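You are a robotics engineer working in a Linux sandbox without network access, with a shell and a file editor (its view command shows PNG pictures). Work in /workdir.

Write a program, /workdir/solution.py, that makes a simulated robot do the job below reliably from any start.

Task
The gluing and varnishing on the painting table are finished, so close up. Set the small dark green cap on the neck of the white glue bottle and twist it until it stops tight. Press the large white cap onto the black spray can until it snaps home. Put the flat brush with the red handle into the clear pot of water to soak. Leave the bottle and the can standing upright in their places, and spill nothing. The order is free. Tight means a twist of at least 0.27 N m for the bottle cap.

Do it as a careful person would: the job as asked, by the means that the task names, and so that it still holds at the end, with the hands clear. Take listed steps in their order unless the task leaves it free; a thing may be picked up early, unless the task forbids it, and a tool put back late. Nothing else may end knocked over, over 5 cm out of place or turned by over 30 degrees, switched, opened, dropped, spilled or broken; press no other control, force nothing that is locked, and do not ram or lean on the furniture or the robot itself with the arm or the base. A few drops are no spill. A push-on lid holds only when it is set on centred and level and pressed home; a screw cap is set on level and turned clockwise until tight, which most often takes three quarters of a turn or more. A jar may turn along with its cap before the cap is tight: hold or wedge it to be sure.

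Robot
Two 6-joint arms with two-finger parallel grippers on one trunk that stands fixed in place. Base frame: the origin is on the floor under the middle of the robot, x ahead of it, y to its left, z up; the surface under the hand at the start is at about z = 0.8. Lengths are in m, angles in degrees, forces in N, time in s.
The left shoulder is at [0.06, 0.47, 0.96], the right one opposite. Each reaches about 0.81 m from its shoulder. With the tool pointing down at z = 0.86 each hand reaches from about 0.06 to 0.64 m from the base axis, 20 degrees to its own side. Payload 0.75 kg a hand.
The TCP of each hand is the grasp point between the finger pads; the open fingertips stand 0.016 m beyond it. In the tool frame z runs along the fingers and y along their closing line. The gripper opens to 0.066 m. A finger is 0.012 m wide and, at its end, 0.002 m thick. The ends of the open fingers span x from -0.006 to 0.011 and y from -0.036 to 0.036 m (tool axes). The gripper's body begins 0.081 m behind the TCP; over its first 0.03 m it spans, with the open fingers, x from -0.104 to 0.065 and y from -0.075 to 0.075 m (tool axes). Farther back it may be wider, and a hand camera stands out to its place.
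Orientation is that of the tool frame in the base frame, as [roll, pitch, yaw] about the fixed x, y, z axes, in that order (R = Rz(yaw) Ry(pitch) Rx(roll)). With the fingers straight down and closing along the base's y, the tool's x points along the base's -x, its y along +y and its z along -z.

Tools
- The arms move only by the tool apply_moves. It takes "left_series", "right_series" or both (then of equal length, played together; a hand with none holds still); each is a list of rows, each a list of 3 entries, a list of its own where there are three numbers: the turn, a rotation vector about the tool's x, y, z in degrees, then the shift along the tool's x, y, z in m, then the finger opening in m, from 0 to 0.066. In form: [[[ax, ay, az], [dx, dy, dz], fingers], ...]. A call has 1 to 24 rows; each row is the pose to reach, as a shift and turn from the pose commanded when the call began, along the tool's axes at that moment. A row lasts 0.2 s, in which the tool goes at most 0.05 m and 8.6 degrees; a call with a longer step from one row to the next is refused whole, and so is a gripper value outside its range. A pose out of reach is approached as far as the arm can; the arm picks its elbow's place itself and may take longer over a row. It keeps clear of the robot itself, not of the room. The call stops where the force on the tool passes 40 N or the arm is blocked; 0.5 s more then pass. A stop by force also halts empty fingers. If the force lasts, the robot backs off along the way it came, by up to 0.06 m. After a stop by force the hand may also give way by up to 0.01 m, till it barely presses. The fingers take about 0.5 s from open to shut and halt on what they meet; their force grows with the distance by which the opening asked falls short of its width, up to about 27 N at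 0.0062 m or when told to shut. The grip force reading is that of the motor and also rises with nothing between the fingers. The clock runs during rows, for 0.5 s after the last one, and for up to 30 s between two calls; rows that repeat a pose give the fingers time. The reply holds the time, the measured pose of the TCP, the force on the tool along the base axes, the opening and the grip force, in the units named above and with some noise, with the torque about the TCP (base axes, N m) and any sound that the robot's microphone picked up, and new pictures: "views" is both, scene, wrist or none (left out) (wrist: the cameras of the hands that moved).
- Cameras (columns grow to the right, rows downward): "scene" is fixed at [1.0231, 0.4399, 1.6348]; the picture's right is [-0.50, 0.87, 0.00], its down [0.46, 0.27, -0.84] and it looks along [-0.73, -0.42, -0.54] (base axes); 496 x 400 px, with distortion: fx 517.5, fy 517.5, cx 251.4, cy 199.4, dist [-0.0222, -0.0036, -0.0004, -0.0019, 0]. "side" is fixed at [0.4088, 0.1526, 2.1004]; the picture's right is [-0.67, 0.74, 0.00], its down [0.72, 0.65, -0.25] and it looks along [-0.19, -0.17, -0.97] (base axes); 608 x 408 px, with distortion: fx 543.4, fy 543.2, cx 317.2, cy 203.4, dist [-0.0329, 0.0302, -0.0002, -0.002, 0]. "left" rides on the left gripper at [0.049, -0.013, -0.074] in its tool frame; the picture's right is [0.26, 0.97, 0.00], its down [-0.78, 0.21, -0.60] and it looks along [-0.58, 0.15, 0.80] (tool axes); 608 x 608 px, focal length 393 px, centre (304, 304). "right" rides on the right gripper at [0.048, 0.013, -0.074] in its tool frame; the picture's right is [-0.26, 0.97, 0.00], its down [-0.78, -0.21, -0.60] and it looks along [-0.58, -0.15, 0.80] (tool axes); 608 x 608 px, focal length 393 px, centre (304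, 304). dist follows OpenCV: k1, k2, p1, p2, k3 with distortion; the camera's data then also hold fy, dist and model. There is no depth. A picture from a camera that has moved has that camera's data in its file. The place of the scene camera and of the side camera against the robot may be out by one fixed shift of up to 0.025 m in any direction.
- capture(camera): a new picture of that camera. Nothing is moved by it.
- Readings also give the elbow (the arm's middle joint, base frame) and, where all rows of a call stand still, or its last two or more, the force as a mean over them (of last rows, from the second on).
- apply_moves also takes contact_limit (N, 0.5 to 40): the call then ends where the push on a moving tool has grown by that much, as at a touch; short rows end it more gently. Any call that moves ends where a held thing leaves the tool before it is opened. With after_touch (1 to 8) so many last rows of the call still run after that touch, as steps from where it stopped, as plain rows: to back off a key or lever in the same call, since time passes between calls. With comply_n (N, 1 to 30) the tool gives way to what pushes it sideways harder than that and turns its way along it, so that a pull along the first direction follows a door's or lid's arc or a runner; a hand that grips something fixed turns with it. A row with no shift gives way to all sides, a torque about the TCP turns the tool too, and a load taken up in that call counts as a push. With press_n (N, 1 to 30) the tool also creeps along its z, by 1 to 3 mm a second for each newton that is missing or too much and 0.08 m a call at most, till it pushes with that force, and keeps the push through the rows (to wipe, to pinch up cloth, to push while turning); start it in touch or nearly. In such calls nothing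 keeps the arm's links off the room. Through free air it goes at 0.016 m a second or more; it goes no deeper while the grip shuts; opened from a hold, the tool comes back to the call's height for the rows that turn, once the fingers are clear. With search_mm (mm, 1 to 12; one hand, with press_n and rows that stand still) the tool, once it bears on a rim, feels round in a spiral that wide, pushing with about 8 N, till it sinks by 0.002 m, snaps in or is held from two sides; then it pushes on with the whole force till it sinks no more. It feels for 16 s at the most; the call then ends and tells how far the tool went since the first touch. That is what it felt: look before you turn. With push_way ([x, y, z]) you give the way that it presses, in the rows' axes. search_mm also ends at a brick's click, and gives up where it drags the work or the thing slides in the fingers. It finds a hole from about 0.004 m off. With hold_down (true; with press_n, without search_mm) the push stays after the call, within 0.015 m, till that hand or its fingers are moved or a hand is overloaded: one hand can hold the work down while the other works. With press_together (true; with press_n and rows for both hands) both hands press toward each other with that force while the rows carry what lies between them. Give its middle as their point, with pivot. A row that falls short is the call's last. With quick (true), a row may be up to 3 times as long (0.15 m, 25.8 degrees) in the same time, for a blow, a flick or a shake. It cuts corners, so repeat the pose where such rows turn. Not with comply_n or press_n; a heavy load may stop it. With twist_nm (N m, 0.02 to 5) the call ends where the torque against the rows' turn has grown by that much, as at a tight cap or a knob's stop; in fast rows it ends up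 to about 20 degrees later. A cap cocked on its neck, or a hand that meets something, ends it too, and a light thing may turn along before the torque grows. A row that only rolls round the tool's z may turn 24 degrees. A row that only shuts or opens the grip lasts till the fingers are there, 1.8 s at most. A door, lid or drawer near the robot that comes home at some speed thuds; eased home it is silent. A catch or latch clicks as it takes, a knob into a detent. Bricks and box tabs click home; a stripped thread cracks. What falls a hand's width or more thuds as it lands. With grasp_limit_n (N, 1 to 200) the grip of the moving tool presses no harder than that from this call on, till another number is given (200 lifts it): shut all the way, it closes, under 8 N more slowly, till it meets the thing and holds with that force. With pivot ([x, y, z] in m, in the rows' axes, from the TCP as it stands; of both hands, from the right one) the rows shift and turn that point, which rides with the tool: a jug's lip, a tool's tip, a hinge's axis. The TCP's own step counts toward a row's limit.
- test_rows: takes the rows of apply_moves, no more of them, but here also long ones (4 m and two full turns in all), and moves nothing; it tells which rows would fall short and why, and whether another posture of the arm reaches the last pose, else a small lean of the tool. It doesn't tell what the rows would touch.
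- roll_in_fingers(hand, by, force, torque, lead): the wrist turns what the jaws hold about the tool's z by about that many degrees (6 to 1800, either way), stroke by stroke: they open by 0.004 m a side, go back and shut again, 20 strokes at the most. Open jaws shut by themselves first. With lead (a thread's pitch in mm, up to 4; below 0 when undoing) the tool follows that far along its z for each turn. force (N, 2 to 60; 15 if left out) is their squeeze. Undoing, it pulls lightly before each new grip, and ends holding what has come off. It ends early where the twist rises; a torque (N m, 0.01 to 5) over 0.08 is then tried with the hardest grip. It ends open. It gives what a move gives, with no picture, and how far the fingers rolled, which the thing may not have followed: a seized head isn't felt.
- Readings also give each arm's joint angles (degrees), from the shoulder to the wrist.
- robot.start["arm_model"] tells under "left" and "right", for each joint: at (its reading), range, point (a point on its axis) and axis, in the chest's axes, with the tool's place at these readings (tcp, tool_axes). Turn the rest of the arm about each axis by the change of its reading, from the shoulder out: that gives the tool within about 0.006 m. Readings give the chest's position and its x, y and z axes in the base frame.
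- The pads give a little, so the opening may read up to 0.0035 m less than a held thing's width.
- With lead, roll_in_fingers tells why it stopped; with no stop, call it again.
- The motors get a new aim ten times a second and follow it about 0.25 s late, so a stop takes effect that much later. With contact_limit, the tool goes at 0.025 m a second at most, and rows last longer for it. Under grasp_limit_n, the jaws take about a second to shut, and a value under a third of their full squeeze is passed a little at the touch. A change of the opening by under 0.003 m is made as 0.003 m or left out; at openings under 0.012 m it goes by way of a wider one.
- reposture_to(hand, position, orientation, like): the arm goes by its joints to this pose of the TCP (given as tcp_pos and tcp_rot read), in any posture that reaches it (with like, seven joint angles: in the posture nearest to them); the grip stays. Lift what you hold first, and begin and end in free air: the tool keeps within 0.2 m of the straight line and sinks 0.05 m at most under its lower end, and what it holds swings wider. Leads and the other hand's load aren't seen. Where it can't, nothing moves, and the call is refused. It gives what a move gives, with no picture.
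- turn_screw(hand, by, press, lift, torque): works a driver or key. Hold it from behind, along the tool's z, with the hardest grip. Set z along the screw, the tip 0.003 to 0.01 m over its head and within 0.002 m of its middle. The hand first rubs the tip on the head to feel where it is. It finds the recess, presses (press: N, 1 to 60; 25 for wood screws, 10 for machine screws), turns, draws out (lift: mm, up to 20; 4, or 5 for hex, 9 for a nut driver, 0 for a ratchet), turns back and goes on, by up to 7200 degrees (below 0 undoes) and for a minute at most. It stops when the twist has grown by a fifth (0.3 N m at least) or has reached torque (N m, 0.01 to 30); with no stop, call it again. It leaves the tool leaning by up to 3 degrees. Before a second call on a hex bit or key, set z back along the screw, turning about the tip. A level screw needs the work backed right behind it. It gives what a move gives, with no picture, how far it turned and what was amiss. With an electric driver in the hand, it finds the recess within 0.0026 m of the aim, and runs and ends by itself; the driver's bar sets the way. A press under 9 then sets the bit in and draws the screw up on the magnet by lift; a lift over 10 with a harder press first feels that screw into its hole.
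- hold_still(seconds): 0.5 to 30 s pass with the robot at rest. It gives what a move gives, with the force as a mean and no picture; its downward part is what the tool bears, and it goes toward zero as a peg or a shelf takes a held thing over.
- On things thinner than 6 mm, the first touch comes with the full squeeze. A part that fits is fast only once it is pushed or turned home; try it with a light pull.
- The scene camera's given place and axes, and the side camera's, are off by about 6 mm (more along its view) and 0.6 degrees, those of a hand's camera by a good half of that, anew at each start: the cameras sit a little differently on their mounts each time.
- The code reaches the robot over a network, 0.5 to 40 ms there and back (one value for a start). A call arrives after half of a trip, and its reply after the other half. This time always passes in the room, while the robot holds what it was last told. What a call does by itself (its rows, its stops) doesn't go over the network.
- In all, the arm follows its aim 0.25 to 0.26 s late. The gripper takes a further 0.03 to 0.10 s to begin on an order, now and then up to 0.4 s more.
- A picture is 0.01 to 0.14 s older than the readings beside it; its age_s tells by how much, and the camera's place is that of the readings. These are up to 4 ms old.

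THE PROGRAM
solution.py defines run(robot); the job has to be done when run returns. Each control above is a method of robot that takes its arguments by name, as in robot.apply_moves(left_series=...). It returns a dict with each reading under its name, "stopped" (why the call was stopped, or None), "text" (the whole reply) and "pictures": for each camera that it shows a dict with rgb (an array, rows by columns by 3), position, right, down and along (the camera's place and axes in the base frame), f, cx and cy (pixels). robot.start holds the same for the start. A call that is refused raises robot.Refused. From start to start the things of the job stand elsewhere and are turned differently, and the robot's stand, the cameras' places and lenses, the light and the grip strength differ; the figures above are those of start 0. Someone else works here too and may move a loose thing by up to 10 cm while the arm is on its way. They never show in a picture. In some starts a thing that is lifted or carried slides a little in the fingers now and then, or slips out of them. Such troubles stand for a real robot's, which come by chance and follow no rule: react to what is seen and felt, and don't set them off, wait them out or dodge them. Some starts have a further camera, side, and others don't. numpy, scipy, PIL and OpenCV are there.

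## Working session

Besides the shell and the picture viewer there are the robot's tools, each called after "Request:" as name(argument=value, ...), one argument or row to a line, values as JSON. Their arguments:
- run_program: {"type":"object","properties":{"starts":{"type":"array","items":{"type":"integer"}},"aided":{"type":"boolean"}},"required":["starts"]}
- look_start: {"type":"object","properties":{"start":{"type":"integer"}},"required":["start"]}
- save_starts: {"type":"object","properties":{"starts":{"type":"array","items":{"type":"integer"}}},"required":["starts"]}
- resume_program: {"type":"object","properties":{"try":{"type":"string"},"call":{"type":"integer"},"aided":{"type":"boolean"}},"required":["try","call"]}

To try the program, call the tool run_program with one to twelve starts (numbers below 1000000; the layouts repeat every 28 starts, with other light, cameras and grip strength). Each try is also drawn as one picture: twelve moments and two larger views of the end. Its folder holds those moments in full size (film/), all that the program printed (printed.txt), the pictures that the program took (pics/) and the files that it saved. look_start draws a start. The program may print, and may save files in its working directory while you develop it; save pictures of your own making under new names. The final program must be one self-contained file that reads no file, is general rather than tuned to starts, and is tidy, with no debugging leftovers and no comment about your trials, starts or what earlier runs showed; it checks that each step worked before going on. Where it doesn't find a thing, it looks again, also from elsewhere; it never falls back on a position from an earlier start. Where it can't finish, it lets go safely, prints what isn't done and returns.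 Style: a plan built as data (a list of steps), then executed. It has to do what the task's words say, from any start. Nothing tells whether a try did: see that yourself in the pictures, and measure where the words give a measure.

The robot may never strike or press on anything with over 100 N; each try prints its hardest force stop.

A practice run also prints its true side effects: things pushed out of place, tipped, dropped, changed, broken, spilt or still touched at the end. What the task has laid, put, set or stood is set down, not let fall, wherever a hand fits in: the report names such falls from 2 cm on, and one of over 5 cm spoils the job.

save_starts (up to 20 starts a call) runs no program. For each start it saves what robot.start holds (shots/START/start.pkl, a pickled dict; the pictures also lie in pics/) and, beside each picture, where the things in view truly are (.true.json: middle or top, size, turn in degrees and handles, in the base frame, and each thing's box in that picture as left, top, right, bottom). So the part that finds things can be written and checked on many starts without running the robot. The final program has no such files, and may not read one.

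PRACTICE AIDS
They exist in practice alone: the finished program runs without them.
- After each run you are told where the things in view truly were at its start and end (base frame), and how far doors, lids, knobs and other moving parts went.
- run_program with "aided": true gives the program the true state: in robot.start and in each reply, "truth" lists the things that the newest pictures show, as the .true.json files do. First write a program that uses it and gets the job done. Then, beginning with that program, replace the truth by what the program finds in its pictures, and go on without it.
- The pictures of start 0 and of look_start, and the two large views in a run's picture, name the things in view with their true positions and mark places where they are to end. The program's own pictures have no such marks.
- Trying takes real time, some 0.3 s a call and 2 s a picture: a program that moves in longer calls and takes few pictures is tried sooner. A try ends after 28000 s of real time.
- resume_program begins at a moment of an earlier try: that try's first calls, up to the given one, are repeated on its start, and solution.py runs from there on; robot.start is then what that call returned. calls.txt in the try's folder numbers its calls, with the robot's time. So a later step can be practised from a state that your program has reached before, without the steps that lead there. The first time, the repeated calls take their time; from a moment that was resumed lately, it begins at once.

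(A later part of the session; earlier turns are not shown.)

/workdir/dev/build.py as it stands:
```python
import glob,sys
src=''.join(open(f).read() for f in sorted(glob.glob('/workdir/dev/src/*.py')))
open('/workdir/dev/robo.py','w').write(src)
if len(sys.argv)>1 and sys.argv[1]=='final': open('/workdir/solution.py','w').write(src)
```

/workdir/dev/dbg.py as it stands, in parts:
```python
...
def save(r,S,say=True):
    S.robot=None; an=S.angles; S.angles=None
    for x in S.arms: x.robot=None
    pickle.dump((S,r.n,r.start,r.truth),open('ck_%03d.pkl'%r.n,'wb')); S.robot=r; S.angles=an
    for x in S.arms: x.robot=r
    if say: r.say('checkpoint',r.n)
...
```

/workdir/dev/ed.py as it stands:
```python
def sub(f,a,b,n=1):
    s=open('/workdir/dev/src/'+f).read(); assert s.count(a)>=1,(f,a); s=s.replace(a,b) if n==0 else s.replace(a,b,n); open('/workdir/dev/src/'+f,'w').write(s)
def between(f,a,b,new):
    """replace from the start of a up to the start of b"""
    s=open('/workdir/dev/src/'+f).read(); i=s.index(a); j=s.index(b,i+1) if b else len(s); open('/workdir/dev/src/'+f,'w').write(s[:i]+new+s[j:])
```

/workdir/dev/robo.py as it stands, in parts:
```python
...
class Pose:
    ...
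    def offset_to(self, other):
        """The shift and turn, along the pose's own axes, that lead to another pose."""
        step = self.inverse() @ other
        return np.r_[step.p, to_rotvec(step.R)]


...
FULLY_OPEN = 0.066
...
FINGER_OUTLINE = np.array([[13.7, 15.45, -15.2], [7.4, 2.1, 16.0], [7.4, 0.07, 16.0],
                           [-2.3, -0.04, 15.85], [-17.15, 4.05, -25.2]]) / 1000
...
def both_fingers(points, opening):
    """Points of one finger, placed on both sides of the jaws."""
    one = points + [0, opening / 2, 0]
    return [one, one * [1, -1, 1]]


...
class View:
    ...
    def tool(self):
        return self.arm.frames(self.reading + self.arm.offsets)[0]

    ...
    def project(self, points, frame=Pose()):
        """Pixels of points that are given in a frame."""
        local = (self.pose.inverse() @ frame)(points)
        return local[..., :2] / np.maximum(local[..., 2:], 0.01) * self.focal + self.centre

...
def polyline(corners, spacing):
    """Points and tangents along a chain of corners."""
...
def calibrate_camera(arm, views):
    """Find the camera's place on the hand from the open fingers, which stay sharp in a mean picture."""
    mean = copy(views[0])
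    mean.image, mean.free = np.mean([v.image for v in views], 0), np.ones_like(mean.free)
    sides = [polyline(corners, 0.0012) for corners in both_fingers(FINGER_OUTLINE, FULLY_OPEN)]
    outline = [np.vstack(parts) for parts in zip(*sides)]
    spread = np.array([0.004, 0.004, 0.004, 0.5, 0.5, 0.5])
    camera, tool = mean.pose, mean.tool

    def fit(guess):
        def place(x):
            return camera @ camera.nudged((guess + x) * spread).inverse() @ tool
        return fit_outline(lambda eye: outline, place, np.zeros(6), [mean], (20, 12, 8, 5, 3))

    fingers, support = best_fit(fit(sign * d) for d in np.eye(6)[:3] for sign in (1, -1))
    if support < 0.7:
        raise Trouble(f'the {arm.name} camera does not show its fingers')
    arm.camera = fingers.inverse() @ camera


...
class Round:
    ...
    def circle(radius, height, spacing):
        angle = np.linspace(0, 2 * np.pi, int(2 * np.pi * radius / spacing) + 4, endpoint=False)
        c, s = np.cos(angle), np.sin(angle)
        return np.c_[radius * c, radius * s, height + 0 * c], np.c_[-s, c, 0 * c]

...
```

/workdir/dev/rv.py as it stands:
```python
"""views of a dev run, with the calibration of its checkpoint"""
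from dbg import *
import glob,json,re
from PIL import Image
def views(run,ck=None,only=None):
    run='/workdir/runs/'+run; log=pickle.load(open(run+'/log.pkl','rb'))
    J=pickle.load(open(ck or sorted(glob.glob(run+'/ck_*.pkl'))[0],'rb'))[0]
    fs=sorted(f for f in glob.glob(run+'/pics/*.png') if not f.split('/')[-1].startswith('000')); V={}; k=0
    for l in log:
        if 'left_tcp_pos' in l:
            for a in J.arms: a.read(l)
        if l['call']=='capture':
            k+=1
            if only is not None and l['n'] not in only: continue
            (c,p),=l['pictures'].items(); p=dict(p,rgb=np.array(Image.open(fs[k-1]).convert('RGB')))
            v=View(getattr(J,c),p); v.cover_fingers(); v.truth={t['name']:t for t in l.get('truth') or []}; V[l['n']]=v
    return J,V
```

Request:
run_program(
  starts=[84,85,86,87,88,90,91,93,96,99,100,101],
  aided=true,
)

```text
start 84: the program ran to its end; ended at 376 s after 223 calls; force stops 0; side effects: none; picture: runs/034_start84/film.png
truly, at the start (base frame, m): glue bottle middle [0.346, 0.194, 0.878], turned 95.0 degrees; spray can middle [0.325, -0.206, 0.905], turned 14.0 degrees; small brush middle [0.27, -0.053, 0.805], turned -90.0 degrees; brush pot middle [0.364, -0.086, 0.86], turned -105.0 degrees; spray nozzle middle [0.325, -0.206, 1.022], slid to -0.0 (shut 0.0, open 0.003); bottle cap middle [0.29, 0.13, 0.809], turned -90.0 degrees; spray can cap middle [0.31, -0.31, 0.827], turned -90.0 degrees
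truly, at the end (base frame, m): glue bottle middle [0.349, 0.19, 0.878], turned 87.0 degrees; spray can middle [0.325, -0.206, 0.905], turned 14.0 degrees; small brush middle [0.371, -0.11, 0.894], turned 103.0 degrees; brush pot middle [0.364, -0.086, 0.86], turned -105.0 degrees; spray can cap middle [0.325, -0.206, 1.016], turned -79.0 degrees; spray nozzle middle [0.325, -0.206, 1.022], slid to -0.0 (shut 0.0, open 0.003); bottle cap middle [0.349, 0.19, 0.951], turned 28.0 degrees
truly, parts that move: spray nozzle slides from 0 (shut) to 3 (open) mm: -0 at the start, -0 to -0 on the way, -0 at the end
The painting table is closed up.

start 85: the program ran to its end; ended at 619 s after 384 calls; force stops 0; side effects: none; picture: runs/034_start85/film.png
truly, at the start (base frame, m): glue bottle middle [0.396, 0.223, 0.878], turned 85.0 degrees; spray can middle [0.415, -0.164, 0.905], turned -87.0 degrees; small brush middle [0.321, -0.005, 0.805], turned 90.0 degrees; brush pot middle [0.404, 0.009, 0.86], turned -3.0 degrees; spray nozzle middle [0.415, -0.164, 1.022], slid to -0.0 (shut 0.0, open 0.003); bottle cap middle [0.29, 0.18, 0.809], turned -90.0 degrees; spray can cap middle [0.31, -0.26, 0.827], turned -90.0 degrees
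truly, at the end (base frame, m): glue bottle middle [0.398, 0.223, 0.878], turned 78.0 degrees; spray can middle [0.415, -0.164, 0.905], turned -87.0 degrees; small brush middle [0.421, 0.023, 0.893], turned -138.0 degrees; brush pot middle [0.404, 0.009, 0.86], turned -3.0 degrees; bottle cap middle [0.398, 0.223, 0.951], turned 109.0 degrees; spray can cap middle [0.415, -0.164, 1.016], turned -60.0 degrees; spray nozzle middle [0.415, -0.164, 1.022], slid to -0.0 (shut 0.0, open 0.003)
truly, parts that move: spray nozzle slides from 0 (shut) to 3 (open) mm: -0 at the start, -0 to -0 on the way, -0 at the end
Trouble while trying to set the green cap on the glue bottle: the bottle cap did not slip over the neck.
The painting table is closed up.

start 86: the program ran to its end; ended at 529 s after 305 calls; force stops 0; side effects: none; picture: runs/034_start86/film.png
truly, at the start (base frame, m): glue bottle middle [0.427, 0.229, 0.878], turned 172.0 degrees; spray can middle [0.464, -0.196, 0.905], turned 35.0 degrees; small brush middle [0.31, 0.044, 0.805], turned 71.0 degrees; brush pot middle [0.435, 0.003, 0.86], turned -16.0 degrees; spray nozzle middle [0.464, -0.196, 1.022], slid to -0.0 (shut 0.0, open 0.003); bottle cap middle [0.34, 0.18, 0.809], turned -90.0 degrees; spray can cap middle [0.36, -0.26, 0.827], turned -90.0 degrees
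truly, at the end (base frame, m): glue bottle middle [0.427, 0.228, 0.878], turned 161.0 degrees; spray can middle [0.464, -0.196, 0.905], turned 35.0 degrees; small brush middle [0.453, 0.023, 0.897], turned -127.0 degrees; brush pot middle [0.435, 0.003, 0.86], turned -16.0 degrees; bottle cap middle [0.427, 0.228, 0.951], turned 74.0 degrees; spray can cap middle [0.464, -0.196, 1.016], turned -132.0 degrees; spray nozzle middle [0.464, -0.196, 1.022], slid to -0.0 (shut 0.0, open 0.003)
truly, parts that move: spray nozzle slides from 0 (shut) to 3 (open) mm: -0 at the start, -0 to -0 on the way, -0 at the end
The painting table is closed up.

start 87: the program ran to its end; ended at 479 s after 305 calls; force stops 0; side effects: none; picture: runs/034_start87/film.png
truly, at the start (base frame, m): glue bottle middle [0.404, 0.104, 0.878], turned 84.0 degrees; spray can middle [0.46, -0.204, 0.905], turned 50.0 degrees; small brush middle [0.315, -0.14, 0.805], turned 100.0 degrees; brush pot middle [0.419, -0.064, 0.86], turned -90.0 degrees; spray nozzle middle [0.46, -0.204, 1.022], slid to -0.0 (shut 0.0, open 0.003); spray can cap middle [0.36, -0.31, 0.827], turned -90.0 degrees; bottle cap middle [0.34, 0.13, 0.809], turned -90.0 degrees
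truly, at the end (base frame, m): glue bottle middle [0.405, 0.104, 0.878], turned 82.0 degrees; spray can middle [0.46, -0.204, 0.905], turned 50.0 degrees; small brush middle [0.439, -0.046, 0.896], turned -131.0 degrees; brush pot middle [0.419, -0.064, 0.86], turned -90.0 degrees; spray can cap middle [0.46, -0.204, 1.016], turned -67.0 degrees; spray nozzle middle [0.46, -0.204, 1.022], slid to -0.0 (shut 0.0, open 0.003); bottle cap middle [0.405, 0.104, 0.951], turned 81.0 degrees
truly, parts that move: spray nozzle slides from 0 (shut) to 3 (open) mm: -0 at the start, -0 to -0 on the way, -0 at the end
The painting table is closed up.

start 88: the program ran to its end; ended at 364 s after 211 calls; force stops 0; side effects: none; picture: runs/034_start88/film.png
truly, at the start (base frame, m): glue bottle middle [0.4, 0.054, 0.878], turned -131.0 degrees; spray can middle [0.468, -0.268, 0.905], turned 172.0 degrees; small brush middle [0.292, -0.032, 0.805], turned -67.0 degrees; brush pot middle [0.452, -0.129, 0.86], turned -79.0 degrees; spray nozzle middle [0.468, -0.268, 1.022], slid to -0.0 (shut 0.0, open 0.003); spray can cap middle [0.36, -0.31, 0.827], turned -90.0 degrees; bottle cap middle [0.34, 0.13, 0.809], turned -90.0 degrees
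truly, at the end (base frame, m): glue bottle middle [0.4, 0.057, 0.878], turned -131.0 degrees; spray can middle [0.468, -0.268, 0.905], turned 172.0 degrees; small brush middle [0.464, -0.124, 0.887], turned -156.0 degrees; brush pot middle [0.452, -0.129, 0.86], turned -79.0 degrees; spray can cap middle [0.468, -0.268, 1.016], turned -131.0 degrees; spray nozzle middle [0.468, -0.268, 1.022], slid to -0.0 (shut 0.0, open 0.003); bottle cap middle [0.4, 0.057, 0.951], turned 43.0 degrees
truly, parts that move: spray nozzle slides from 0 (shut) to 3 (open) mm: -0 at the start, -0 to -0 on the way, -0 at the end
The painting table is closed up.

start 90: the program ran to its end; ended at 483 s after 293 calls; force stops 0; side effects: none; picture: runs/034_start90/film.png
truly, at the start (base frame, m): glue bottle middle [0.407, 0.226, 0.878], turned -3.0 degrees; spray can middle [0.401, -0.171, 0.905], turned 129.0 degrees; small brush middle [0.246, -0.034, 0.805], turned -74.0 degrees; brush pot middle [0.37, -0.042, 0.86], turned 124.0 degrees; spray nozzle middle [0.401, -0.171, 1.022], slid to -0.0 (shut 0.0, open 0.003); spray can cap middle [0.31, -0.26, 0.827], turned -90.0 degrees; bottle cap middle [0.29, 0.18, 0.809], turned -90.0 degrees
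truly, at the end (base frame, m): glue bottle middle [0.405, 0.227, 0.878], turned -4.0 degrees; spray can middle [0.401, -0.171, 0.905], turned 129.0 degrees; small brush middle [0.377, -0.064, 0.894], turned 107.0 degrees; brush pot middle [0.37, -0.042, 0.86], turned 124.0 degrees; spray can cap middle [0.401, -0.171, 1.016], turned -52.0 degrees; spray nozzle middle [0.401, -0.171, 1.022], slid to -0.0 (shut 0.0, open 0.003); bottle cap middle [0.405, 0.227, 0.951], turned 97.0 degrees
truly, parts that move: spray nozzle slides from 0 (shut) to 3 (open) mm: -0 at the start, -0 to -0 on the way, -0 at the end
The painting table is closed up.

start 91: the program ran to its end; ended at 447 s after 280 calls; force stops 0; side effects: none; picture: runs/034_start91/film.png
truly, at the start (base frame, m): glue bottle middle [0.417, 0.104, 0.878], turned 108.0 degrees; spray can middle [0.46, -0.264, 0.905], turned -170.0 degrees; small brush middle [0.369, -0.005, 0.805], turned 10.0 degrees; brush pot middle [0.426, -0.129, 0.86], turned -170.0 degrees; spray nozzle middle [0.46, -0.264, 1.022], slid to -0.0 (shut 0.0, open 0.003); spray can cap middle [0.36, -0.31, 0.827], turned -90.0 degrees; bottle cap middle [0.34, 0.13, 0.809], turned -90.0 degrees
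truly, at the end (base frame, m): glue bottle middle [0.417, 0.105, 0.878], turned 108.0 degrees; spray can middle [0.458, -0.266, 0.905], turned -174.0 degrees; small brush middle [0.448, -0.117, 0.895], turned -152.0 degrees; brush pot middle [0.426, -0.129, 0.86], turned -170.0 degrees; spray can cap middle [0.458, -0.266, 1.016], turned -45.0 degrees; spray nozzle middle [0.458, -0.266, 1.022], slid to -0.0 (shut 0.0, open 0.003); bottle cap middle [0.417, 0.105, 0.951], turned 92.0 degrees
truly, parts that move: spray nozzle slides from 0 (shut) to 3 (open) mm: -0 at the start, -0 to -0 on the way, -0 at the end
The painting table is closed up.

start 93: the program ran to its end; ended at 531 s after 323 calls; force stops 0; side effects: none; picture: runs/034_start93/film.png
truly, at the start (base frame, m): glue bottle middle [0.509, 0.113, 0.878], turned 15.0 degrees; spray can middle [0.516, -0.231, 0.905], turned 49.0 degrees; small brush middle [0.333, -0.093, 0.805], turned -84.0 degrees; brush pot middle [0.473, -0.041, 0.86], turned -121.0 degrees; spray nozzle middle [0.516, -0.231, 1.022], slid to -0.0 (shut 0.0, open 0.003); bottle cap middle [0.39, 0.18, 0.809], turned -90.0 degrees; spray can cap middle [0.41, -0.26, 0.827], turned -90.0 degrees
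truly, at the end (base frame, m): glue bottle middle [0.509, 0.113, 0.878], turned 14.0 degrees; spray can middle [0.517, -0.231, 0.905], turned 50.0 degrees; small brush middle [0.483, -0.062, 0.893], turned 113.0 degrees; brush pot middle [0.473, -0.041, 0.86], turned -121.0 degrees; spray can cap middle [0.517, -0.231, 1.016], turned -131.0 degrees; spray nozzle middle [0.517, -0.231, 1.022], slid to -0.0 (shut 0.0, open 0.003); bottle cap middle [0.509, 0.113, 0.951], turned 51.0 degrees
truly, parts that move: spray nozzle slides from 0 (shut) to 3 (open) mm: -0 at the start, -0 to -0 on the way, -0 at the end
Trouble while trying to put the brush into the pot: the brush is not where it was.
The painting table is closed up.

start 96: the program ran to its end; ended at 434 s after 268 calls; force stops 0; side effects: none; picture: runs/034_start96/film.png
truly, at the start (base frame, m): glue bottle middle [0.404, 0.094, 0.878], turned -108.0 degrees; spray can middle [0.329, -0.202, 0.905], turned 162.0 degrees; small brush middle [0.297, -0.026, 0.805], turned 64.0 degrees; brush pot middle [0.446, -0.036, 0.86], turned 3.0 degrees; spray nozzle middle [0.329, -0.202, 1.022], slid to -0.0 (shut 0.0, open 0.003); spray can cap middle [0.36, -0.31, 0.827], turned -90.0 degrees; bottle cap middle [0.34, 0.13, 0.809], turned -90.0 degrees
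truly, at the end (base frame, m): glue bottle middle [0.402, 0.094, 0.878], turned -115.0 degrees; spray can middle [0.329, -0.202, 0.905], turned 162.0 degrees; small brush middle [0.457, -0.03, 0.887], turned -150.0 degrees; brush pot middle [0.446, -0.036, 0.86], turned 4.0 degrees; spray can cap middle [0.329, -0.202, 1.016], turned -93.0 degrees; spray nozzle middle [0.329, -0.202, 1.022], slid to -0.0 (shut 0.0, open 0.003); bottle cap middle [0.402, 0.094, 0.951], turned 45.0 degrees
truly, parts that move: spray nozzle slides from 0 (shut) to 3 (open) mm: -0 at the start, -0 to -0 on the way, -0 at the end
The painting table is closed up.

start 99: the program ran to its end; ended at 395 s after 205 calls; force stops 0; side effects: none; picture: runs/034_start99/film.png
truly, at the start (base frame, m): glue bottle middle [0.414, 0.191, 0.878], turned -122.0 degrees; spray can middle [0.394, -0.207, 0.905], turned 86.0 degrees; small brush middle [0.243, -0.078, 0.805], turned -87.0 degrees; brush pot middle [0.362, -0.04, 0.86], turned 64.0 degrees; spray nozzle middle [0.394, -0.207, 1.022], slid to -0.0 (shut 0.0, open 0.003); spray can cap middle [0.31, -0.26, 0.827], turned -90.0 degrees; bottle cap middle [0.29, 0.18, 0.809], turned -90.0 degrees
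truly, at the end (base frame, m): glue bottle middle [0.414, 0.191, 0.878], turned -122.0 degrees; spray can middle [0.394, -0.207, 0.905], turned 86.0 degrees; small brush middle [0.243, -0.078, 0.805], turned -87.0 degrees; brush pot middle [0.362, -0.04, 0.86], turned 64.0 degrees; spray nozzle middle [0.394, -0.207, 1.022], slid to -0.0 (shut 0.0, open 0.003); spray can cap middle [0.31, -0.26, 0.827], turned -90.0 degrees; bottle cap middle [0.29, 0.18, 0.809], turned -90.0 degrees
truly, parts that move: spray nozzle slides from 0 (shut) to 3 (open) mm: -0 at the start, -0 to -0 on the way, -0 at the end
Trouble while trying to survey the table: the right camera does not show its fingers.
Trouble while trying to survey the table: the right camera does not show its fingers.
Trouble while trying to survey the table: the right camera does not show its fingers.
Trouble while trying to survey the table: the right camera does not show its fingers.
Trouble while trying to survey the table: the right camera does not show its fingers.
Trouble while trying to survey the table: the right camera does not show its fingers.
Not done: survey the table; press the white cap onto the spray can; put the brush into the pot; set the green cap on the glue bottle; twist the green cap tight; put the glue bottle back in its place.

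start 100: the program ran to its end; ended at 429 s after 257 calls; force stops 0; side effects: none; picture: runs/034_start100/film.png
truly, at the start (base frame, m): glue bottle middle [0.408, 0.155, 0.878], turned 143.0 degrees; spray can middle [0.306, -0.098, 0.905], turned 33.0 degrees; small brush middle [0.292, 0.112, 0.805], turned 94.0 degrees; brush pot middle [0.443, -0.001, 0.86], turned -5.0 degrees; spray nozzle middle [0.306, -0.098, 1.022], slid to -0.0 (shut 0.0, open 0.003); bottle cap middle [0.34, 0.23, 0.809], turned -90.0 degrees; spray can cap middle [0.36, -0.21, 0.827], turned -90.0 degrees
truly, at the end (base frame, m): glue bottle middle [0.408, 0.155, 0.878], turned 143.0 degrees; spray can middle [0.306, -0.098, 0.905], turned 32.0 degrees; small brush middle [0.465, -0.017, 0.896], turned 144.0 degrees; brush pot middle [0.443, -0.001, 0.86], turned -5.0 degrees; spray can cap middle [0.306, -0.098, 1.016], turned -97.0 degrees; spray nozzle middle [0.306, -0.098, 1.022], slid to -0.0 (shut 0.0, open 0.003); bottle cap middle [0.408, 0.155, 0.951], turned 65.0 degrees
truly, parts that move: spray nozzle slides from 0 (shut) to 3 (open) mm: -0 at the start, -0 to -0 on the way, -0 at the end
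The painting table is closed up.

start 101: the program ran to its end; ended at 1665 s after 845 calls; force stops 0; side effects: none; picture: runs/034_start101/film.png
truly, at the start (base frame, m): glue bottle middle [0.394, 0.174, 0.878], turned 144.0 degrees; spray can middle [0.381, -0.137, 0.905], turned 122.0 degrees; small brush middle [0.249, -0.15, 0.805], turned -69.0 degrees; brush pot middle [0.385, -0.001, 0.86], turned -15.0 degrees; spray nozzle middle [0.381, -0.137, 1.022], slid to -0.0 (shut 0.0, open 0.003); spray can cap middle [0.31, -0.31, 0.827], turned -90.0 degrees; bottle cap middle [0.29, 0.13, 0.809], turned -90.0 degrees
truly, at the end (base frame, m): glue bottle middle [0.264, 0.247, 0.878], turned 150.0 degrees; spray can middle [0.381, -0.137, 0.905], turned 121.0 degrees; small brush middle [0.252, -0.16, 0.805], turned -71.0 degrees; brush pot middle [0.385, -0.001, 0.86], turned -15.0 degrees; bottle cap middle [0.264, 0.247, 0.957], turned -45.0 degrees; spray can cap middle [0.381, -0.137, 1.016], turned -79.0 degrees; spray nozzle middle [0.381, -0.137, 1.022], slid to -0.0 (shut 0.0, open 0.003)
truly, parts that move: spray nozzle slides from 0 (shut) to 3 (open) mm: -0 at the start, -0 to -0 on the way, -0 at the end
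Trouble while trying to put the brush into the pot: the left arm has no clear way.
Trouble while trying to put the brush into the pot: the left arm has no clear way.
Trouble while trying to put the brush into the pot: the left arm has no clear way.
Trouble while trying to put the brush into the pot: the left arm has no clear way.
Trouble while trying to put the brush into the pot: the left arm has no clear way.
Trouble while trying to put the brush into the pot: the left arm has no clear way.
Trouble while trying to twist the green cap tight: the right hand has no room to work.
Trouble while trying to twist the green cap tight: the right hand has no room to work.
Trouble while trying to twist the green cap tight: the right hand has no room to work.
Trouble while trying to twist the green cap tight: the right hand has no room to work.
Trouble while trying to twist the green cap tight: the right hand has no room to work.
Trouble while trying to twist the green cap tight: the right hand has no room to work.
Trouble while trying to put the glue bottle back in its place: the bottle cannot be carried by a loose cap.
Trouble while trying to put the glue bottle back in its place: the bottle cannot be carried by a loose cap.
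Trouble while trying to put the glue bottle back in its place: the bottle cannot be carried by a loose cap.
Trouble while trying to put the glue bottle back in its place: the bottle cannot be carried by a loose cap.
Trouble while trying to put the glue bottle back in its place: the bottle cannot be carried by a loose cap.
Trouble while trying to put the glue bottle back in its place: the bottle cannot be carried by a loose cap.
Not done: put the brush into the pot; twist the green cap tight; put the glue bottle back in its place.
```

```bash
cd /workdir/dev; cat > t12.py <<'E'
from rv import *
import robo,sys
np.set_printoptions(suppress=True,linewidth=200,precision=3)
ims=[]
for run in sys.argv[1:]:
    J,V=views(run,None,range(0,40))
    for a in J.arms:
        vs=[v for v in V.values() if v.arm is a][:8]
        res=[]
        bf=robo.best_fit
        def best_fit(fits):
            f=list(fits); res.extend(f); return bf(f)
        robo.best_fit=best_fit
        cam=a.camera
        try: calibrate_camera(a,vs)
        except Trouble as e: print(e)
        robo.best_fit=bf; a.camera=cam
        print(run,a.name,len(vs),'w',[v.opening for v in vs][:3],[round(f[1],2) for f in res],[(vs[0].tool.offset_to(f[0])*[1e3,1e3,1e3,1,1,1]).round(1).tolist() for f in res][:3])
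        P=bf(res)[0]; im=np.mean([v.image for v in vs],0).astype(np.uint8)
        for c in both_fingers(FINGER_OUTLINE,FULLY_OPEN):
            for u in vs[0].project(polyline(c,.002)[0],P): cv2.circle(im,tuple(int(k) for k in np.rint(u)),1,(255,0,0),-1)
        ims+=[im,vs[2].rgb]
Image.fromarray(np.vstack([np.hstack(ims[i:i+2]) for i in range(0,len(ims),2)])).save('/workdir/view/a.png')
E
OMP_NUM_THREADS=1 timeout 300 python t12.py 034_start99; cd ../runs; awk -v a=55 -v b=110 '$1>=a&&$1<=b' 034_start101/dev.txt | cut -c1-190 | head -50
```

```text
034_start99 left 8 w [0.066, 0.066, 0.066] [np.float64(0.87), np.float64(0.77), np.float64(0.99), np.float64(0.52), np.float64(0.99), np.float64(0.99)] [[4.5, -4.0, -8.7, -0.0, -0.0, -1.1], [1.4, 0.6, 1.5, 0.1, -0.1, 0.5], [2.2, -0.6, -1.1, 0.2, -0.1, 0.1]]
the right camera does not show its fingers
034_start99 right 7 w [0.066, 0.066, 0.066] [np.float64(0.51), np.float64(0.54), np.float64(0.67), np.float64(0.36), np.float64(0.51), np.float64(0.49)] [[3.0, -3.7, -1.1, 0.3, -0.2, -0.5], [2.1, 2.9, 4.1, -0.0, -0.1, 0.3], [3.0, 2.8, 4.0, 0.0, -0.3, -0.8]]
 56 reach right [0.3826, -0.1419, 1.0369] calls 3 err [0.5, -0.2, -1.4] [-0.2, 0.0, 0.0] q [46.0, 13.0, 78.0, -1.0, 79.0, 0.0]
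 57 press (2,) p [0.3839, -0.1405, 1.0321] F [3.0, 2.2, 7.0] Mz -0.09 q6 0
 58 press (4,) p [0.3837, -0.1408, 1.0307] F [2.8, 3.3, 6.8] Mz -0.02 q6 0
 59    >> apply_moves ['heard: snap']
 59 press (6,) p [0.3821, -0.1425, 1.0301] F [10.4, 9.3, 17.6] Mz 0.06 q6 0
 60 press (1, 5) p [0.38, -0.1444, 1.0302] F [-6.3, -6.2, 1.1] Mz -0.02 q6 0
 61 jaws right 0.066 -> 0.0659 at [0.3803, -0.1444, 1.0284]
 63 reach right [0.38, -0.1444, 1.0802] calls 2 err [-0.2, -0.5, 0.8] [0.0, 0.4, 0.1] q [46.0, 13.0, 70.0, -1.0, 88.0, 0.0]
 64 presence can capped 0.65 ([0.381, -0.137, 0.905], 121.0, 0)
 64 presence can  0.36 ([0.381, -0.137, 0.905], 121.0, 0)
 64 ===== park 135.0
 65 ===== take_brush 139.6
 66 jaws left 0.048 -> 0.0481 at [0.2715, 0.3566, 1.1652]
 69 locate brush 1 True sup 0.71 p [0.2549, -0.1519, 0.8019] moved [0.0, -3.6, 3.0] err [5.9, -1.9]
 74 reach left [0.2313, -0.0896, 0.8435] calls 5 err [-0.0, -0.0, 0.3] [0.6, 0.2, -0.6] q [73.0, 41.0, 72.0, -1.0, 47.0, 5.0]
 75 locate brush 1 True sup 0.78 p [0.2543, -0.1503, 0.8026] moved [-0.6, 1.6, 0.8] err [5.3, -0.3]
 80 reach left [0.2309, -0.088, 0.8443] calls 5 err [-0.2, -0.1, -1.7] [-0.3, -0.1, 0.1] q [74.0, 40.0, 73.0, -2.0, 47.0, 5.0]
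 85 reach left [0.2309, -0.088, 0.8193] calls 5 err [-1.7, -0.4, -3.6] [-0.2, 0.4, -0.3] q [74.0, 42.0, 73.0, -2.0, 45.0, 6.0]
 86 jaws left 0.0 -> 0.0154 at [0.2307, -0.088, 0.8228]
 88 reach left [0.2307, -0.088, 0.8628] calls 2 err [-1.6, 0.2, 0.3] [-0.0, 0.1, -0.1] q [73.0, 39.0, 70.0, -2.0, 51.0, 5.0]
 89 hold brush sup 0.82 p [-57.3, 1.6, 39.1] change [-1.1, 1.7, -2.0] [-0.3, -1.4, 0.4] w 0.0154 truth ([0.252, -0.152, 0.848], -70.0, 2)
 89 ===== dip_brush 170.1
 89 !!!!! Trouble('the left arm has no clear way')
 89 brush fit 0.8151 [0.2562, -0.151, 0.8455] ([0.252, -0.152, 0.848], -70.0, 2)
 89 ===== make_safe 170.1
 90 hold brush sup 0.83 p [-57.8, 1.7, 39.9] change [-0.6, 0.1, 0.8] [-0.1, -0.6, 0.2] w 0.0154 truth ([0.252, -0.153, 0.851], -70.0, 3)
 93 reach left [0.2289, -0.0888, 0.8254] calls 3 err [0.8, 0.5, 0.7] [0.1, 0.3, 0.0] q [73.0, 43.0, 71.0, -1.0, 48.0, 5.0]
 95 jaws left 0.048 -> 0.0483 at [0.2274, -0.0897, 0.8233]
 97 reach left [0.2296, -0.0888, 0.8628] calls 2 err [0.3, 0.4, 0.5] [0.0, 0.3, 0.1] q [73.0, 40.0, 69.0, -1.0, 54.0, 5.0]
```

View /workdir/view/a.png

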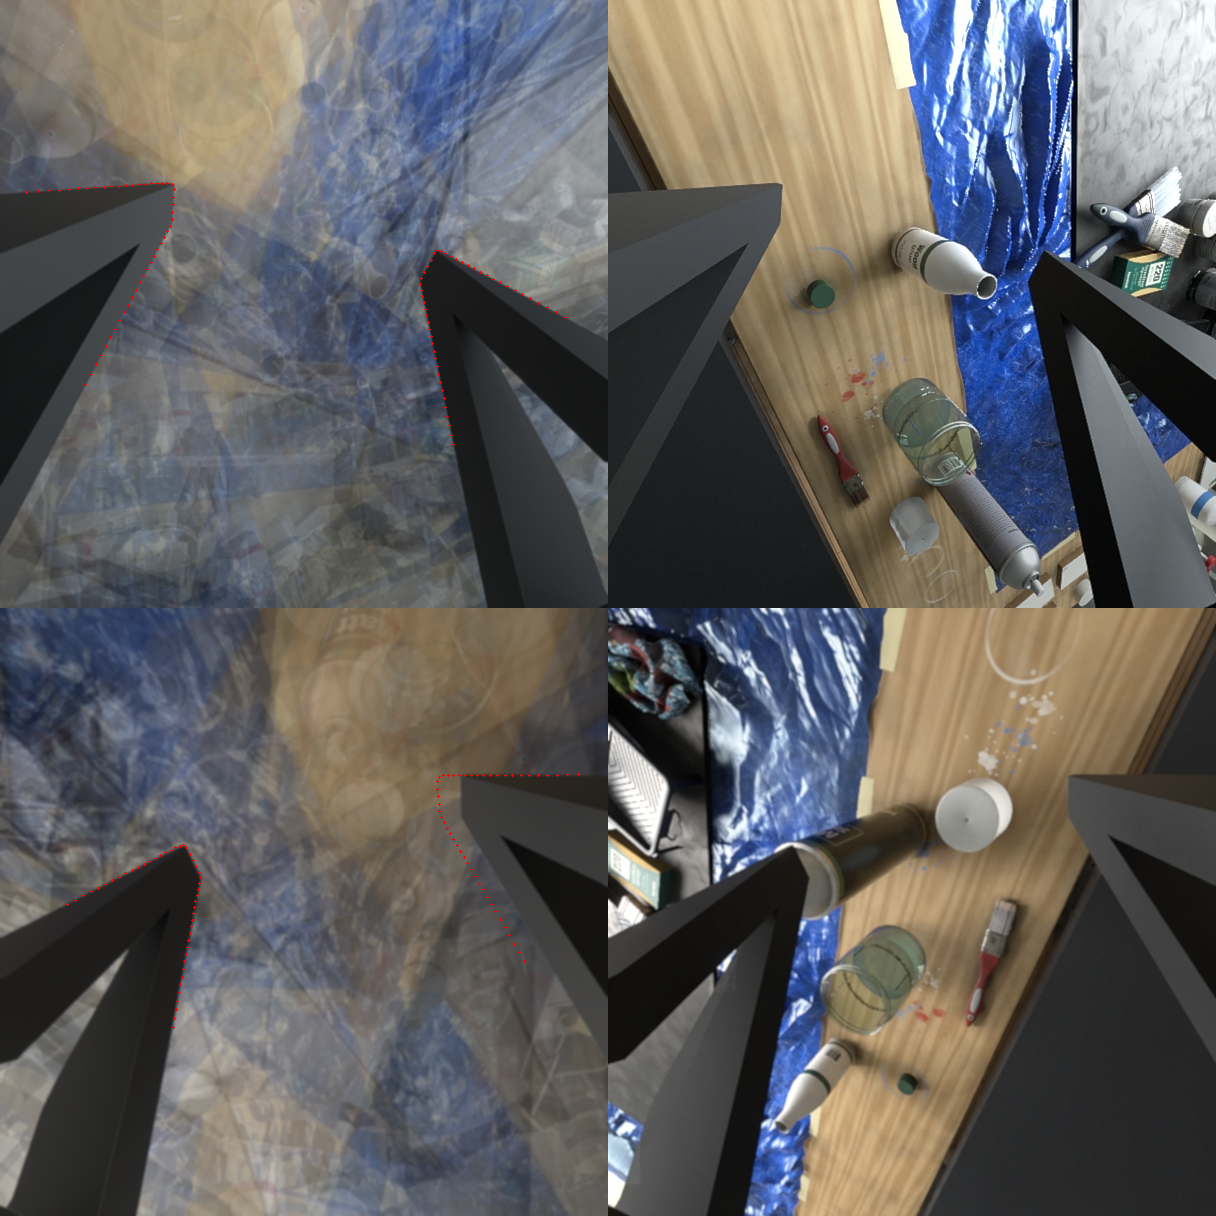

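```bash
cd /workdir/dev; python - <<'E'
from ed import *
sub('4_calibration.py','''    fingers, support = best_fit(fit(sign * d) for d in np.eye(6)[:3] for sign in (1, -1))
''','''    guesses = product(*[(-1.6, -0.8, 0, 0.8, 1.6)] * 2, (-1.4, 0, 1.4), [0], [0], [0])
    fingers, support = best_fit(fit(np.array(guess)) for guess in guesses)
''')
E
python build.py; cat > t12.py <<'E'
from rv import *
import robo,sys
np.set_printoptions(suppress=True,linewidth=200,precision=3)
for d in sorted(sum([glob.glob('/workdir/runs/'+a+'*') for a in sys.argv[1:]],[])):
    run=d.split('/')[-1]
    J,V=views(run,None,range(0,34)); out=[]
    for a in J.arms:
        vs=[v for v in V.values() if v.arm is a][:7]
        res=[]
        bf=robo.best_fit
        def best_fit(fits):
            f=list(fits); res.extend(f); return bf(f)
        robo.best_fit=best_fit; t=time.time()
        cam=a.camera
        try: calibrate_camera(a,vs)
        except Trouble as e: print(e)
        robo.best_fit=bf; a.camera=cam
        P,s=bf(res); good=[f for f in res if f[1]>s-.03]; off=np.array([vs[0].tool.offset_to(f[0])*[1e3,1e3,1e3,1,1,1] for f in good])
        out.append('%.2f n%d %s ptp %s %.1fs'%(s,len(good),(vs[0].tool.offset_to(P)*[1e3,1e3,1e3,1,1,1]).round(1),np.ptp(off,axis=0).round(1)[[0,1,2,3,4,5]],time.time()-t))
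    print(run,*out,sep=' | ')
E
OMP_NUM_THREADS=1 timeout 550 python t12.py 034 033
```

```text
033_start47 | 1.00 n13 [ 4.4 -4.4  1.9 -0.3 -0.3  0.6] ptp [0.  0.  0.1 0.1 0.  0. ] 0.7s | 1.00 n11 [-4.  -3.3  2.1 -0.1 -0.  -0.1] ptp [0.  0.  0.1 0.1 0.1 0.1] 0.5s
033_start61 | 0.99 n10 [0.2 5.  6.8 0.1 0.2 0.2] ptp [0.  0.  0.1 0.1 0.1 0. ] 0.6s | 0.99 n13 [-1.7 -0.4  3.5 -0.2 -0.   0. ] ptp [0.  0.  0.1 0.1 0.1 0.1] 0.6s
033_start64 | 1.00 n13 [ 0.  -0.   5.4  0.2  0.3  0.2] ptp [0.  0.  0.1 0.1 0.1 0.1] 0.6s | 0.98 n9 [-4.5 -1.   1.9 -0.2 -0.1  0.1] ptp [0.  0.  0.1 0.1 0.1 0. ] 0.5s
033_start66 | 1.00 n18 [ 3.9  2.4  0.2 -0.1  0.2  0.3] ptp [0.  0.  0.1 0.1 0.1 0.1] 0.6s | 0.98 n16 [ 1.9 -2.1 -2.7 -0.1  0.  -0.2] ptp [0.  0.  0.1 0.1 0.1 0.1] 0.6s
033_start67 | 0.97 n19 [ 2.  -0.4  1.2  0.1 -0.1  0.1] ptp [0.  0.  0.1 0.1 0.1 0.1] 0.6s | 0.99 n13 [ 0.6 -0.4  0.8 -0.1  0.  -0.2] ptp [0.  0.  0.1 0.1 0.1 0.1] 0.6s
033_start69 | 1.00 n17 [-4.  -3.2 -2.   0.1 -0.1  0.2] ptp [0.  0.  0.1 0.1 0.1 0.1] 0.5s | 0.98 n9 [-4.   0.3  4.4 -0.3 -0.2  0.1] ptp [0.  0.  0.1 0.  0.1 0. ] 0.5s
033_start70 | 1.00 n16 [ 1.1 -1.   3.4 -0.  -0.2 -0. ] ptp [0.  0.  0.1 0.1 0.1 0. ] 0.6s | 0.97 n12 [ 4.3  2.2 -6.  -0.1  0.3  0.1] ptp [0.  0.  0.1 0.1 0.1 0. ] 0.6s
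033_start74 | 0.99 n13 [ 0.5 -0.5  3.   0.2 -0.1 -0.2] ptp [0.  0.  0.1 0.1 0.1 0. ] 0.6s | 1.00 n17 [ 2.3  3.3 -1.2  0.  -0.2 -0.2] ptp [0.  0.  0.1 0.1 0.1 0.1] 0.6s
033_start77 | 1.00 n18 [ 0.1 -0.6 -5.4  0.2  0.   0. ] ptp [0.  0.  0.1 0.1 0.1 0.1] 0.6s | 1.00 n11 [ 0.6 -1.7  5.2 -0.  -0.  -0.1] ptp [0.  0.  0.1 0.1 0.1 0. ] 0.6s
033_start78 | 1.00 n16 [ 1.7  0.4 -2.   0.  -0.3  0.2] ptp [0.  0.  0.1 0.1 0.1 0. ] 0.9s | 0.97 n9 [-3.4 -1.8  1.6  0.2 -0.1 -0.3] ptp [0.  0.  0.1 0.1 0.1 0.1] 0.7s
033_start80 | 1.00 n15 [-0.2  4.9 -1.7 -0.  -0.3  0.1] ptp [0.  0.  0.1 0.1 0.1 0. ] 0.6s | 0.97 n16 [ 2.9  0.7  0.6 -0.   0.1 -0.1] ptp [0.  0.  0.1 0.1 0.1 0.1] 0.6s
033_start82 | 0.99 n12 [ 6.1 -1.8 -0.5 -0.   0.1  0.1] ptp [0.  0.  0.1 0.1 0.  0. ] 0.7s | 1.00 n16 [ 3.6 -1.9 -0.4  0.1 -0.1 -0.1] ptp [0.  0.  0.1 0.1 0.1 0. ] 0.6s
034_start100 | 1.00 n16 [ 0.1  1.3 -4.5  0.  -0.1  0.1] ptp [0.  0.  0.1 0.1 0.1 0. ] 0.6s | 0.99 n12 [ 4.4 -1.4 -7.5 -0.   0.1 -0.2] ptp [0.  0.  0.  0.1 0.1 0.1] 0.6s
034_start101 | 0.99 n11 [-4.6  2.   5.6  0.4 -0.2  0. ] ptp [0.  0.  0.1 0.1 0.1 0.1] 0.7s | 0.99 n17 [ 1.3  1.3 -1.4  0.  -0.1 -0.2] ptp [0.  0.  0.1 0.1 0.1 0.1] 0.6s
034_start84 | 1.00 n13 [-2.3 -4.8  3.3 -0.1 -0.3  0.1] ptp [0.  0.  0.1 0.1 0.1 0. ] 0.6s | 0.99 n7 [-2.8 -3.2  4.6  0.   0.1 -0.2] ptp [0.  0.  0.1 0.1 0.1 0. ] 0.5s
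034_start85 | 0.98 n10 [-1.4  0.6  5.   0.2  0.1 -0.1] ptp [0.  0.  0.1 0.1 0.1 0. ] 0.6s | 0.99 n14 [ 3.9  0.7 -5.3  0.1 -0.2 -0.2] ptp [0.  0.  0.1 0.  0.1 0. ] 0.6s
034_start86 | 0.99 n15 [ 3.6 -2.5 -1.9 -0.  -0.1  0.5] ptp [0.  0.  0.1 0.  0.1 0. ] 0.5s | 1.00 n11 [-0.9 -1.9  2.1 -0.2 -0.3  0.2] ptp [0.  0.  0.1 0.1 0.1 0.1] 0.5s
034_start87 | 0.99 n13 [-5.1  1.   0.4  0.2 -0.1  0.2] ptp [0.  0.  0.1 0.1 0.1 0.1] 0.5s | 0.99 n12 [-0.7  5.8 -3.8  0.1 -0.  -0.6] ptp [0.  0.  0.1 0.1 0.1 0. ] 0.6s
034_start88 | 1.00 n17 [ 0.2 -1.4  2.8  0.1 -0.   0.3] ptp [0.  0.  0.1 0.1 0.1 0. ] 0.6s | 1.00 n13 [ 0.   1.   1.9 -0.1 -0.   0.5] ptp [0.  0.  0.1 0.1 0.1 0. ] 0.6s
034_start90 | 0.99 n15 [ 3.  -1.3 -1.5  0.1 -0.2  0.1] ptp [0.  0.  0.1 0.1 0.1 0. ] 0.7s | 1.00 n14 [-0.5  1.8  0.1 -0.3 -0.4 -0.1] ptp [0.  0.  0.1 0.1 0.1 0. ] 0.6s
034_start91 | 1.00 n15 [-0.7  1.8  1.8 -0.  -0.2  0.2] ptp [0.  0.  0.1 0.1 0.1 0. ] 0.6s | 1.00 n12 [-0.3 -0.6  2.5 -0.3 -0.1  0.1] ptp [0.  0.  0.1 0.1 0.1 0. ] 0.5s
034_start93 | 1.00 n18 [ 3.   1.9 -4.7 -0.1  0.  -0.1] ptp [0.  0.  0.1 0.1 0.1 0.1] 0.6s | 0.99 n6 [-5.3  2.1  8.3  0.2 -0.2  0.3] ptp [0.  0.  0.1 0.  0.1 0. ] 0.5s
034_start96 | 1.00 n14 [ 0.3  0.5  4.3  0.1 -0.2  0. ] ptp [0.  0.  0.1 0.1 0.1 0.1] 0.5s | 0.99 n15 [ 2.7  1.4 -5.1 -0.4  0.1  0.1] ptp [0.  0.  0.1 0.1 0.1 0. ] 0.5s
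034_start99 | 0.99 n17 [ 2.2 -0.6 -1.1  0.2 -0.   0.2] ptp [0.  0.  0.1 0.1 0.1 0.1] 0.5s | 0.99 n13 [ 5.3  5.8 -3.5 -0.3 -0.  -0. ] ptp [0. 0. 0. 0. 0. 0.] 0.5s
```

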